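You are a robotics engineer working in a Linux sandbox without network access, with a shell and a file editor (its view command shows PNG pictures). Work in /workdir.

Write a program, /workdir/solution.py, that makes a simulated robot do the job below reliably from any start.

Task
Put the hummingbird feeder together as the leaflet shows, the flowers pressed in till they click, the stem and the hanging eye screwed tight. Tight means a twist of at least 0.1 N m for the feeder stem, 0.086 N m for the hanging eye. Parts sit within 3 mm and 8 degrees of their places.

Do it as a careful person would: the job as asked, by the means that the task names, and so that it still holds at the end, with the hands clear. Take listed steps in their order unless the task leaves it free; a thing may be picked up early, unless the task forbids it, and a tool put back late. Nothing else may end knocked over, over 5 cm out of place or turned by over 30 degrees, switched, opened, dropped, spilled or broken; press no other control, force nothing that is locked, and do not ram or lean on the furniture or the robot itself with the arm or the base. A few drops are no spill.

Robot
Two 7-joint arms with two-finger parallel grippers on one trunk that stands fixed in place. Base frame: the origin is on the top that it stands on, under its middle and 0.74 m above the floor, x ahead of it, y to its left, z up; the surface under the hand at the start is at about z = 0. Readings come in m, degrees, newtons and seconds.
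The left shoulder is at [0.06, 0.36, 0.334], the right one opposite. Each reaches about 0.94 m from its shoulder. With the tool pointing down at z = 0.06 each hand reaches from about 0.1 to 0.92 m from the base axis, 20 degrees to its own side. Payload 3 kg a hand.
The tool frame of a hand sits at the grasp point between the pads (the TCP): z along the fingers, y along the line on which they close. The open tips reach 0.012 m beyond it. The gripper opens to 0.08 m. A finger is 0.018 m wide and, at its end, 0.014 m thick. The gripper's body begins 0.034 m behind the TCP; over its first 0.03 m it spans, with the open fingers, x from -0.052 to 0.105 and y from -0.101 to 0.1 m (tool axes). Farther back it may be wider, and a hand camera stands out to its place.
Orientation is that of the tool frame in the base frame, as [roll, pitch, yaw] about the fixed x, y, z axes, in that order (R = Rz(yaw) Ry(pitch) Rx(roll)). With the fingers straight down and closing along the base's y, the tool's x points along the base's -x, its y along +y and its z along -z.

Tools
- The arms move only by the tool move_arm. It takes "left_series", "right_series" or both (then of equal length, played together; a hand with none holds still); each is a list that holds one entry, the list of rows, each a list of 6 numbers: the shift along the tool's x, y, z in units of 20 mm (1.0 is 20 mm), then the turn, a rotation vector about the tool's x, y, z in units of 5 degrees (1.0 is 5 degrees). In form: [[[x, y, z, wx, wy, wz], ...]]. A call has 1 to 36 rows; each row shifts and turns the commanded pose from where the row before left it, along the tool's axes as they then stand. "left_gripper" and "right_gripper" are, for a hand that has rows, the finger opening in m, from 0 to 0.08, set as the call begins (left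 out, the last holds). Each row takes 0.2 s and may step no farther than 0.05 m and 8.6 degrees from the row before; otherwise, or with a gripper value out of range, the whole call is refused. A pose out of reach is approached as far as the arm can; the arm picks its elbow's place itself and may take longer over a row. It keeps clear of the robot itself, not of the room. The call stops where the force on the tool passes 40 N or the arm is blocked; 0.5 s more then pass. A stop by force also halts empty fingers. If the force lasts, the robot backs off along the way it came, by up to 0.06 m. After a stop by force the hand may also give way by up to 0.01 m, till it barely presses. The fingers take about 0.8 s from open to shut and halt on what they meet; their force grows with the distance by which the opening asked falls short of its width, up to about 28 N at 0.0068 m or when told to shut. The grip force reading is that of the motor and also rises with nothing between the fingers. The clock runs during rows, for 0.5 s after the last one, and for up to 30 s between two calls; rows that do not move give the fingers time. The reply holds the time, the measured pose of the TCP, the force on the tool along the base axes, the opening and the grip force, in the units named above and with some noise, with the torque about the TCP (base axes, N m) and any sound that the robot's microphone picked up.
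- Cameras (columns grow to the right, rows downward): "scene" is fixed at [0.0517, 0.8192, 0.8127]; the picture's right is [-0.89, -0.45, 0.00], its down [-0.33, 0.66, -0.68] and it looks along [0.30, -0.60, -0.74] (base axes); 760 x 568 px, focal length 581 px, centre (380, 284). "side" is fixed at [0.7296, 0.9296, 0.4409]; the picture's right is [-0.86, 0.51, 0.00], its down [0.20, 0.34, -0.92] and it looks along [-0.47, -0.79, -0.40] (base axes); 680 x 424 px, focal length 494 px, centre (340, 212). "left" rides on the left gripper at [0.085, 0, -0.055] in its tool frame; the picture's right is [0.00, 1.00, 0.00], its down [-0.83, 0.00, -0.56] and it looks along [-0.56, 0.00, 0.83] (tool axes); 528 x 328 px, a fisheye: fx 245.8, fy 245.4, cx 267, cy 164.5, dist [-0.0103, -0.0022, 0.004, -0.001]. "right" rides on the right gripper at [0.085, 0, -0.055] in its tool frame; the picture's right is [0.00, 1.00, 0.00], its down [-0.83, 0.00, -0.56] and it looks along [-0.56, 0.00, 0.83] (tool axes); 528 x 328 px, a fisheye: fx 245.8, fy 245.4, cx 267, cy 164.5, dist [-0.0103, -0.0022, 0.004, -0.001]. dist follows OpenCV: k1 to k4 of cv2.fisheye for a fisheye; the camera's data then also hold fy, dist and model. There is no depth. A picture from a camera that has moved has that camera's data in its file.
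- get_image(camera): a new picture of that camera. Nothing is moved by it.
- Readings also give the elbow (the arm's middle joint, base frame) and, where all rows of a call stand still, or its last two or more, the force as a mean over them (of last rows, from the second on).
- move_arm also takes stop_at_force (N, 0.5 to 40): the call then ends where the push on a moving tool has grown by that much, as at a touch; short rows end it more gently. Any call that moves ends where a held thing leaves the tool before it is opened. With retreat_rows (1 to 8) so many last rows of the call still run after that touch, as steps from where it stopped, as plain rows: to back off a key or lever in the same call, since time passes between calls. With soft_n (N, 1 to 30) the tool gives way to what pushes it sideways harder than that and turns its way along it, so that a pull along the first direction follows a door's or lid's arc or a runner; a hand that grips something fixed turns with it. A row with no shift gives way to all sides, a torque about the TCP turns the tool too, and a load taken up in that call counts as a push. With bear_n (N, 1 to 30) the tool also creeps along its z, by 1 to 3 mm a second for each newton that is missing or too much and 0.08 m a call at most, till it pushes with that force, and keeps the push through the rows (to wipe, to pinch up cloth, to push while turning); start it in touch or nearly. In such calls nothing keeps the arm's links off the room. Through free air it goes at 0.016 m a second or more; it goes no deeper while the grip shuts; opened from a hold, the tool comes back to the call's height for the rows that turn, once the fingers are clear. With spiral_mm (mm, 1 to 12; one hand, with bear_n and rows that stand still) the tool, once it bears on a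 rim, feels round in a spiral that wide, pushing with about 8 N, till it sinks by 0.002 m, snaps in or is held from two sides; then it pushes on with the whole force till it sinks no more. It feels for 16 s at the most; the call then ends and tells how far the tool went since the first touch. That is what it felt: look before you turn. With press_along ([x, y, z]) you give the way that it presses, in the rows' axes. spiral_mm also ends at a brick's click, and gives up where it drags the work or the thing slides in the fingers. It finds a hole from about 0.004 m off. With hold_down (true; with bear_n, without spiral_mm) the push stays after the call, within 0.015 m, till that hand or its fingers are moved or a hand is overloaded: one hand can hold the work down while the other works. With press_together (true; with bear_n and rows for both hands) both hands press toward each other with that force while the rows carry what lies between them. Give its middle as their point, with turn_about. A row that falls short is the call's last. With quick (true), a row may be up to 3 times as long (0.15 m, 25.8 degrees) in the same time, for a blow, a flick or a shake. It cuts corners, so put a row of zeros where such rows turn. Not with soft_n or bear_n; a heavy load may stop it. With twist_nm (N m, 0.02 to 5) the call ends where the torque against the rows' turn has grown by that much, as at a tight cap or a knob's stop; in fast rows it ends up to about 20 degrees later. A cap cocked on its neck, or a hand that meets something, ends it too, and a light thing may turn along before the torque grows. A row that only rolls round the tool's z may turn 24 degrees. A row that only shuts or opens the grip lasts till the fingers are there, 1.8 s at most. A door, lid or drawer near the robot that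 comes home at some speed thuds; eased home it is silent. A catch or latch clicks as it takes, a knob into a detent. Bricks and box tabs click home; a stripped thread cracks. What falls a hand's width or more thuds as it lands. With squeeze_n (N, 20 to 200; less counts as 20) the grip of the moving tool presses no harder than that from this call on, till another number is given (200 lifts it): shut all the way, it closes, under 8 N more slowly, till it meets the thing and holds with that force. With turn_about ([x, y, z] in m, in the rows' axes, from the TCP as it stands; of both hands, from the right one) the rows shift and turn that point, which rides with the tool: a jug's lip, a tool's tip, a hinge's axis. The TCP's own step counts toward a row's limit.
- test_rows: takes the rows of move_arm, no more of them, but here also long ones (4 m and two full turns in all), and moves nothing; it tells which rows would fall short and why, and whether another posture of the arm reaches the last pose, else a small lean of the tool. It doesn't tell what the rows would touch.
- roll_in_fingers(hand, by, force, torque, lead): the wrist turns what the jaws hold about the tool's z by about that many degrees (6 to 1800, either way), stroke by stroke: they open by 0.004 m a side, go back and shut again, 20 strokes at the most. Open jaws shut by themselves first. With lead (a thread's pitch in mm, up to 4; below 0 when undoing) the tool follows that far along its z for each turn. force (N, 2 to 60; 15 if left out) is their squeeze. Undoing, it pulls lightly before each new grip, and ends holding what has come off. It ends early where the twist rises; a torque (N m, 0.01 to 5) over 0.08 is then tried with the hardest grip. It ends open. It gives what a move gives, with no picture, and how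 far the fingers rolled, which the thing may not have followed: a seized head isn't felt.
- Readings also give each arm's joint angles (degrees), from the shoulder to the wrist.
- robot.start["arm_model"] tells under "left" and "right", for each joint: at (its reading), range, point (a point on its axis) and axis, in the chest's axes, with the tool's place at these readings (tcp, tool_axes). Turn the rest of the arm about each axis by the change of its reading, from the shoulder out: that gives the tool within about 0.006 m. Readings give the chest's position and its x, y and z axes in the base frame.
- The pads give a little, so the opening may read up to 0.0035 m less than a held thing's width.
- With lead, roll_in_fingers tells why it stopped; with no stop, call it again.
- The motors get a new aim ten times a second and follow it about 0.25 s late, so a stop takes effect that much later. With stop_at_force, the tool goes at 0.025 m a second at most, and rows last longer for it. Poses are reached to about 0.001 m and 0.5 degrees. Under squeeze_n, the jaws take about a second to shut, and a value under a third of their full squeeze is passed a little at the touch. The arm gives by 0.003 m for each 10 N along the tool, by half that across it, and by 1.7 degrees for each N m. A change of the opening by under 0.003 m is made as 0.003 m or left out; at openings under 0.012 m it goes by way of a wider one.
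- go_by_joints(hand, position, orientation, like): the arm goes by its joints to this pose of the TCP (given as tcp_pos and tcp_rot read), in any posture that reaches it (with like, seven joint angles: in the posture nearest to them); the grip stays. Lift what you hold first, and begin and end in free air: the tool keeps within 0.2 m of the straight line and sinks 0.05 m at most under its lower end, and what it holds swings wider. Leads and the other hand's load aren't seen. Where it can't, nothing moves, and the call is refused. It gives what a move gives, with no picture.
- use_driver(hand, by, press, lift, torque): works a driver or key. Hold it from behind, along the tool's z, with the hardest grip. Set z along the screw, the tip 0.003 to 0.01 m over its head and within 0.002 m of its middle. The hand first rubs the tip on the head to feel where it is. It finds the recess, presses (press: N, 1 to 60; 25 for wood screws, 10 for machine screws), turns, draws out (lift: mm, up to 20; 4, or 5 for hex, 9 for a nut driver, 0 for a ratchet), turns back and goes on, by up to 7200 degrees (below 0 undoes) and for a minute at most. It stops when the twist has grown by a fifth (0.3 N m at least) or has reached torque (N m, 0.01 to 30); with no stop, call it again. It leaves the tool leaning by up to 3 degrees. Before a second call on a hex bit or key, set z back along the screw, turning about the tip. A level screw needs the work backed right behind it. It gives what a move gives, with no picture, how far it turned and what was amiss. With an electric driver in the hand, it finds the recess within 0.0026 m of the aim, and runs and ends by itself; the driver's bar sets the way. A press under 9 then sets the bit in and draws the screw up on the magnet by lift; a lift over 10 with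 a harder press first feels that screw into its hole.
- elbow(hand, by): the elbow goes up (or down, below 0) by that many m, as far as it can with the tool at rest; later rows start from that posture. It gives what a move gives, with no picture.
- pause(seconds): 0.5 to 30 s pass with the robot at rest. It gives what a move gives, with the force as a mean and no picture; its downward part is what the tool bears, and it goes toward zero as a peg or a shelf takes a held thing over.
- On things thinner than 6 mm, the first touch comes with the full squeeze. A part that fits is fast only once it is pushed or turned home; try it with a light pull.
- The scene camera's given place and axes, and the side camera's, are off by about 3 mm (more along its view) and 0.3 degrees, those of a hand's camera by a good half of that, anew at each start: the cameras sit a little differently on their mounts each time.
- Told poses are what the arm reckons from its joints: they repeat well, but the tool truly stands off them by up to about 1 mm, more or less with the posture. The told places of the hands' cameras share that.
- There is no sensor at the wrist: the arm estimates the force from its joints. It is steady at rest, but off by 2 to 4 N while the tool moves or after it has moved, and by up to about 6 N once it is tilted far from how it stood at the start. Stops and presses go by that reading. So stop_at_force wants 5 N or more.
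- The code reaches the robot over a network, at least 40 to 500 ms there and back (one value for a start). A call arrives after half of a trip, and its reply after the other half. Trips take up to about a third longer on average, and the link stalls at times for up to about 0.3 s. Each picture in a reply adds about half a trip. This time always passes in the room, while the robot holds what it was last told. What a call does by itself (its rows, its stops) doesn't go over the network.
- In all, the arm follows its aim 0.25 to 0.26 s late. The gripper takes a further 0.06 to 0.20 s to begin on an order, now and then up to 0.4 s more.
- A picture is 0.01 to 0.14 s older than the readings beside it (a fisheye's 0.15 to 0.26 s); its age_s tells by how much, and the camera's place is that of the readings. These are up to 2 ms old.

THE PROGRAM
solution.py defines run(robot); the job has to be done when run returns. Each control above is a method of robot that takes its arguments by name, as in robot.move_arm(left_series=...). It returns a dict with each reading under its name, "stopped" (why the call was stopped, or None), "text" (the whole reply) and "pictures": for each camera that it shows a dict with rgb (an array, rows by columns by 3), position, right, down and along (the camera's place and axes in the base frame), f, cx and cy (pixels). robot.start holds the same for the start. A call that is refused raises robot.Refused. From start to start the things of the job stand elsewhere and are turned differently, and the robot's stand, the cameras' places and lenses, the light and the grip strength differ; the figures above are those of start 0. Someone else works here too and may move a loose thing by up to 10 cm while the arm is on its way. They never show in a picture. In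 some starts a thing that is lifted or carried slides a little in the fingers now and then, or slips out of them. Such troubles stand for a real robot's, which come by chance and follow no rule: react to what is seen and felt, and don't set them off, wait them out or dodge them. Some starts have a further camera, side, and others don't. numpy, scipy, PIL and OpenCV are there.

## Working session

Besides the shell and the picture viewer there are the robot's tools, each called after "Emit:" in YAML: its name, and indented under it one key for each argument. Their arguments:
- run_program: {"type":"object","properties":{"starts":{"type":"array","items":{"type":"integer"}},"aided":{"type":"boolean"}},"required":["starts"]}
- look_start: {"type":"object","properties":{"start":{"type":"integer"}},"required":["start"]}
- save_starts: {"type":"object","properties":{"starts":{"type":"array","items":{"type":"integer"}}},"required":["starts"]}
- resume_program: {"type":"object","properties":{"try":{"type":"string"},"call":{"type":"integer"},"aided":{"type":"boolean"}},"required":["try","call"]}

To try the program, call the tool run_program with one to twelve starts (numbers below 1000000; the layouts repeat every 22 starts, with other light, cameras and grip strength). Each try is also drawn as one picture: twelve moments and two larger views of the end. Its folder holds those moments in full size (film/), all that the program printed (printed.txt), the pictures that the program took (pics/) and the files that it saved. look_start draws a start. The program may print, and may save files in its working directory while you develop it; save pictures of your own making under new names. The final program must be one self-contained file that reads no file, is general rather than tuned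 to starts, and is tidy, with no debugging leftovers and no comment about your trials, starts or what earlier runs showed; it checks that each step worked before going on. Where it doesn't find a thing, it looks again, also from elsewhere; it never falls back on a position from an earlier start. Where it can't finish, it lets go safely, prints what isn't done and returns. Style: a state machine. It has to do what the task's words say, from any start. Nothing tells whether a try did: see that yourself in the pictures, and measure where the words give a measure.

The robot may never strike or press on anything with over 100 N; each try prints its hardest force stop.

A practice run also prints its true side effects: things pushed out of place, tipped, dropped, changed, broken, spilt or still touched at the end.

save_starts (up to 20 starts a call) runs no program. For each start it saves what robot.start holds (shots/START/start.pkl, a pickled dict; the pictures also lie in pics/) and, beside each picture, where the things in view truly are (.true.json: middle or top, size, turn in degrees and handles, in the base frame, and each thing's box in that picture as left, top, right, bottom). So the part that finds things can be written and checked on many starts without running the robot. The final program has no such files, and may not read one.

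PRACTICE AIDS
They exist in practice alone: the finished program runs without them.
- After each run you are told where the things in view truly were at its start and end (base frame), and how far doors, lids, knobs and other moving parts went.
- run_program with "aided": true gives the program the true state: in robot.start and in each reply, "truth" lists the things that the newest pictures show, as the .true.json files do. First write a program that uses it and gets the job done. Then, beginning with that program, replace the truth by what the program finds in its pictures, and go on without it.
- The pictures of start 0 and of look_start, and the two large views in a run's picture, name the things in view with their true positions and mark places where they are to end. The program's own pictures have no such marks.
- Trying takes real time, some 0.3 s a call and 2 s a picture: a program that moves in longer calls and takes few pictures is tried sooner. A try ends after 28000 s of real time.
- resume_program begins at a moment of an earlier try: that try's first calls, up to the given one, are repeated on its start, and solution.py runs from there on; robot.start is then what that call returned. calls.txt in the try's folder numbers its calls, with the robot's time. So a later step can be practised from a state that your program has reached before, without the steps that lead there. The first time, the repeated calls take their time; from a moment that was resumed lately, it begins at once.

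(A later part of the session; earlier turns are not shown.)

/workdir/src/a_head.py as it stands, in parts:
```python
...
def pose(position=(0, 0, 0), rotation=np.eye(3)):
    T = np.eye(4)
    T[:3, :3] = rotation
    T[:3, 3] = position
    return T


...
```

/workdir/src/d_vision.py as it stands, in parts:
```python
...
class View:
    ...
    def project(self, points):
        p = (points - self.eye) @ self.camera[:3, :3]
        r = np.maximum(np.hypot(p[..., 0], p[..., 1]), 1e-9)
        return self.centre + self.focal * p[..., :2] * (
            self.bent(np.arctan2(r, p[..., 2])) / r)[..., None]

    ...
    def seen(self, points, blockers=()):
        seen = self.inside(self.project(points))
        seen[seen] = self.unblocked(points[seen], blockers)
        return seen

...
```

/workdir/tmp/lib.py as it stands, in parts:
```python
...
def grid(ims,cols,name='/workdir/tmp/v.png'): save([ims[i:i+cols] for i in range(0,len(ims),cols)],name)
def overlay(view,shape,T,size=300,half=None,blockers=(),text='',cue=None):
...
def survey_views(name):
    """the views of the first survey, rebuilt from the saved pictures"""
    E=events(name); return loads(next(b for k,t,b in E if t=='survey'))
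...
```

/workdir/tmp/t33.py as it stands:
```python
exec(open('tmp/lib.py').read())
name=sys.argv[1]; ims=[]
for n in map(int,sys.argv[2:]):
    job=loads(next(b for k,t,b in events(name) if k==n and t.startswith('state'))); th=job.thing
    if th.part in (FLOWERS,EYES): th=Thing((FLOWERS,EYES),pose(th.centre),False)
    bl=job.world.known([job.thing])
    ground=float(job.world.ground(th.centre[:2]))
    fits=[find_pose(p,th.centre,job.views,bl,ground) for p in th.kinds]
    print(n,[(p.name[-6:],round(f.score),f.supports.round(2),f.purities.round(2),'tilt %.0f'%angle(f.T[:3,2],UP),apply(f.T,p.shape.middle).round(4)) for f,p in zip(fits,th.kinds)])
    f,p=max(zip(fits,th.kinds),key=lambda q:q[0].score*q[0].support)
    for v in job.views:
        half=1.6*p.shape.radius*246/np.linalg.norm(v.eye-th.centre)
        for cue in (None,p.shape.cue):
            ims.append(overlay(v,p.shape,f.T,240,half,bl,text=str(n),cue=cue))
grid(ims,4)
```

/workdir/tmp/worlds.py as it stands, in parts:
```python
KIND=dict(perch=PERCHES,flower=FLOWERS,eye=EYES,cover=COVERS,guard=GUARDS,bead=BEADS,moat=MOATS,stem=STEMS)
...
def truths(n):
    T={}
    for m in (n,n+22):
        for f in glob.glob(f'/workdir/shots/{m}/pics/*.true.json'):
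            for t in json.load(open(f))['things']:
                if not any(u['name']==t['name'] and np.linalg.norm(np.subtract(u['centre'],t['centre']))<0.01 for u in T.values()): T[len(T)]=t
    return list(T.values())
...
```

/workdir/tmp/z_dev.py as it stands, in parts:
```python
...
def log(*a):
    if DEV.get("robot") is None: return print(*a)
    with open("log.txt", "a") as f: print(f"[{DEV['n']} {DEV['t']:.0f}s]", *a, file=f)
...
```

```bash
cd /workdir; export OMP_NUM_THREADS=1 OPENBLAS_NUM_THREADS=1; grep -n "Shape(" src/c_shapes.py | cut -c1-120; python - <<'E'
exec(open('tmp/lib.py').read()); exec(open('tmp/worlds.py').read())
ims=[]
for name in '027_start1 027_start12 027_start6 029_start15 029_start2 029_start26 029_start28 026_start23 026_start25'.split():
    views=survey_views(name); n=int(name.split('start')[1])%22; s=name+' '
    for k in ('bead','moat'):
        t=[t for t in truths(n) if t['name'].endswith(k)]
        if not t: continue
        c=np.array(t[0]['centre'])
        v=min(views,key=lambda v:np.linalg.norm(v.eye-c)+9*(not v.seen(c[None])[0]))
        u=v.project(c).round().astype(int); r,g,b=np.moveaxis(np.log(cv2.GaussianBlur(v.rgb,(0,0),0.7)+10),2,0)
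        w=(r-g)[u[1]-9:u[1]+10,u[0]-9:u[0]+10]; a=(g-b)[u[1]-9:u[1]+10,u[0]-9:u[0]+10]; m=w<np.percentile(w,25)
        wood=(r-g>0.15)&(r-g<.6)&(g-b>.1)&(g-b<.6)&(g>3.9)
        s+=' %s warm %.2f amber %.2f |'%(k,w[m].mean(),a[m].mean())
        ims.append(overlay(v,KIND[k].shape,pose([9,9,9]),110,20) if 0 else cv2.resize(v.rgb[u[1]-20:u[1]+20,u[0]-20:u[0]+20].clip(0,255).astype(np.uint8),(120,120)))
    print(s,'wood %.2f %.2f'%(np.median((r-g)[wood]),np.median((g-b)[wood])))
grid(ims,9)
E
python tmp/t33.py 029_start28 955 1286 1402
```

```text
138:PERCH = Shape("red", [
147:FLOWER = Shape("yellow", [
156:EYE = Shape("brass", [
162:STEM = Shape("brass", [
170:BEAD = Shape("teal", [lathe([(8.4, 0), (11.3, 3.5), (12.4, 7), (12.4, 11), (11.3, 14.5),
175:MOAT = Shape("green", [lathe([(25.2, 0), (26.1, MOAT_RIM)], 36),
181:GUARD = Shape("red", [lathe([(14.9, GUARD_DOME), (14.9, GUARD_TOP)], 32)],
186:COVER = Shape("red", [
192:STUD = Shape("brass", [lathe([(2.5, POST_TOP), (2.5, STUD_TOP)], 12)])
193:BASIN = Shape("pale", [
201:COVER_AND_PERCHES = Shape("red", [
207:BLOCK = Shape("green", [box((-100, 100), (-140, 140), (0, BLOCK_TOP))], spacing=12)
210:LEAFLET = Shape("pale", [Solid([(x, y, z) for y in (-210, 210) for x, z in (
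027_start1  bead warm -0.42 amber -0.07 | moat warm -0.73 amber 0.41 | wood 0.24 0.26
027_start12  bead warm -0.84 amber -0.16 | moat warm -0.71 amber 0.45 | wood 0.27 0.33
027_start6  bead warm -0.52 amber -0.02 | moat warm -0.57 amber 0.48 | wood 0.27 0.30
029_start15  bead warm -0.81 amber -0.03 | moat warm -0.69 amber 0.58 | wood 0.27 0.37
029_start2  bead warm -0.86 amber -0.15 | moat warm -0.65 amber 0.44 | wood 0.27 0.33
029_start26  bead warm -0.72 amber -0.07 | moat warm -0.69 amber 0.51 | wood 0.28 0.33
029_start28  bead warm -0.34 amber 0.15 | moat warm -0.53 amber 0.54 | wood 0.33 0.41
026_start23  bead warm -0.52 amber 0.01 | moat warm -0.58 amber 0.55 | wood 0.34 0.37
026_start25  bead warm -0.91 amber -0.16 | moat warm -0.77 amber 0.46 | wood 0.19 0.25
955 [('bead', 11, array([0.71, 0.54]), array([-0.03, -0.06]), 'tilt 7', array([0.69, 0.42, 0.01]))]
1286 [('bead', -128, array([0.41, 0.46]), array([-0.58, -0.31]), 'tilt 6', array([0.69, 0.42, 0.01]))]
1402 [('bead', -170, array([0.42, 0.5 ]), array([-0.67, -0.44]), 'tilt 11', array([0.69, 0.42, 0.01]))]
```

View /workdir/tmp/v.png

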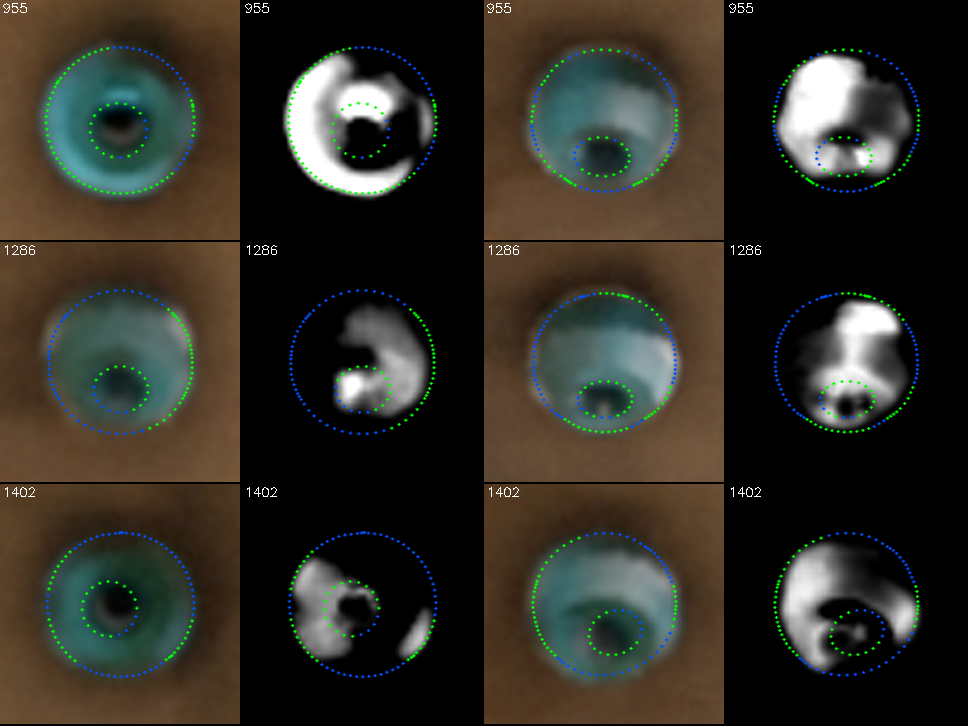

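```bash
cd /workdir; export OMP_NUM_THREADS=1 OPENBLAS_NUM_THREADS=1; grep -n "teal" src/*.py | cut -c1-140; sed -n 118,170p src/c_shapes.py; sed -n 1,30p src/a_head.py
```

```text
src/c_shapes.py:170:BEAD = Shape("teal", [lathe([(8.4, 0), (11.3, 3.5), (12.4, 7), (12.4, 11), (11.3, 14.5),
src/d_vision.py:116:        "teal": ramp(-warm, 0.1, 0.4) * ramp(-amber, -0.12, 0.02),
src/i_world.py:8:               "teal": ((BEADS,), 18 * MM), "green": ((MOATS,), 34 * MM)}
        p, t, n0, n1 = np.moveaxis(self.edges, 1, 0)
        rim = np.sum((eye - p) * n0, axis=1) * np.sum((eye - p) * n1, axis=1) < 0
        p, out = p[rim], unit(np.cross(t[rim], p[rim] - eye))
        out *= np.sign(np.sum(out * (n0 + n1)[rim], axis=1))[:, None]
        rays = p + 1.0 * MM * out - eye
        free = np.all([np.isinf(s.entry(eye, rays)) for s in self.solids], axis=0)
        free &= self.entry(eye, rays) > 1
        found = [(self.cue, p[free], out[free])]
        if len(self.holes):
            p, t, side, normal = np.moveaxis(self.holes, 1, 0)
            out = unit(np.cross(t, p - eye))
            out *= np.sign(np.sum(out * side, axis=1))[:, None]
            free = (angle(eye - p, normal) < 68) & (self.entry(eye, p + MM * normal - eye) > 1)
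            found.append(("dark", p[free], out[free]))
        return found


QUARTERS = [turn(2, a) for a in (0, 90, 180, 270)]

PERCH_PEG, PERCH_TOP, PERCH_BAR_X, PERCH_BAR_Z = 18.2, 35.8, 30.0, 23.0
PERCH = Shape("red", [
    Solid(np.concatenate([square(6, 0), square(8.3, 1.8), square(8.3, PERCH_PEG)])),
    box((-6.1, 6.1), (-6.1, 6.1), (PERCH_PEG, PERCH_TOP)),
    box((6, PERCH_BAR_X), (-2.9, 2.9), (PERCH_BAR_Z - 2.9, PERCH_BAR_Z + 2.9)),
    lathe([(2.9, -22), (2.9, 22)], 12, shift(PERCH_BAR_X, 0, PERCH_BAR_Z) @ turn(0, 90))])

FLOWER_PEG, FLOWER_DISC, FLOWER_TOP = 10.5, 13.0, 24.0
PETAL = np.array([(x, s * y, z) for x, y in ((0, 3), (10.2, 6.4), (14.4, 2.6), (15.3, 0.9))
                  for s in (-1, 1) for z in (FLOWER_PEG, FLOWER_DISC)])
FLOWER = Shape("yellow", [
    lathe([(3, 0), (4, 1.5), (4, FLOWER_PEG)], 16),
    lathe([(6.7, FLOWER_DISC), (6.7, FLOWER_TOP - 1), (5.7, FLOWER_TOP)], 16),
    *(Solid(apply(turn(2, a), PETAL)) for a in range(0, 360, 60))],
    [loop_edges(circle(1.8, FLOWER_TOP, 10))])

EYE_NUT, EYE_RING_Z, EYE_RING_RADIUS = 14.5, 25.4, 11.0
RING_PIECE = np.concatenate([apply(turn(1, a), circle(2.1, 0, 8, (EYE_RING_RADIUS, 0)))
                             for a in (-11.25, 11.25)])
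EYE = Shape("brass", [
    lathe([(12, 0), (12, EYE_NUT - 0.7), (11.3, EYE_NUT)]),
    *(Solid(apply(shift(z=EYE_RING_Z) @ turn(1, a), RING_PIECE))
      for a in np.arange(-225, 46, 22.5))], [loop_edges(circle(2.7, 0, 14)[::-1], -UP)])

STEM_NUT, STEM_COLLAR, STEM_ROD, STEM_TOP = 16.4, 72.2, 141.8, 150.0
STEM = Shape("brass", [
    lathe([(13, 0), (13, STEM_NUT - 1), (12, STEM_NUT)]),
    lathe([(5.8, STEM_NUT), (5.8, STEM_COLLAR - 3.3)], 16),
    lathe([(10.7, STEM_COLLAR - 3.3), (10.7, STEM_COLLAR)]),
    lathe([(2.9, STEM_COLLAR), (2.9, STEM_ROD)], 12),
    lathe([(2.5, STEM_ROD), (2.5, STEM_TOP)], 12)])

BEAD_TOP = 18.0
BEAD = Shape("teal", [lathe([(8.4, 0), (11.3, 3.5), (12.4, 7), (12.4, 11), (11.3, 14.5),
"""Assembles the hummingbird feeder of the leaflet with two arms and their hand cameras."""
import copy
from enum import Enum, auto
from functools import lru_cache
from itertools import product

import cv2
import numpy as np
from scipy import ndimage
from scipy.linalg import block_diag
from scipy.spatial import ConvexHull
from scipy.spatial.transform import Rotation

HANDS = ("left", "right")
OTHER = {"left": "right", "right": "left"}
UP = np.array([0.0, 0.0, 1.0])
MM = 0.001


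class Setback(Exception):
    """A step did not work out; the state machine decides what to try next."""


class NoWay(Setback):
    """An arm did not get to the posture that was planned; the state can plan again."""


# --------------------------------------------------------------------------------------------
# Poses (4 x 4 matrices; metres and degrees)
# --------------------------------------------------------------------------------------------
```

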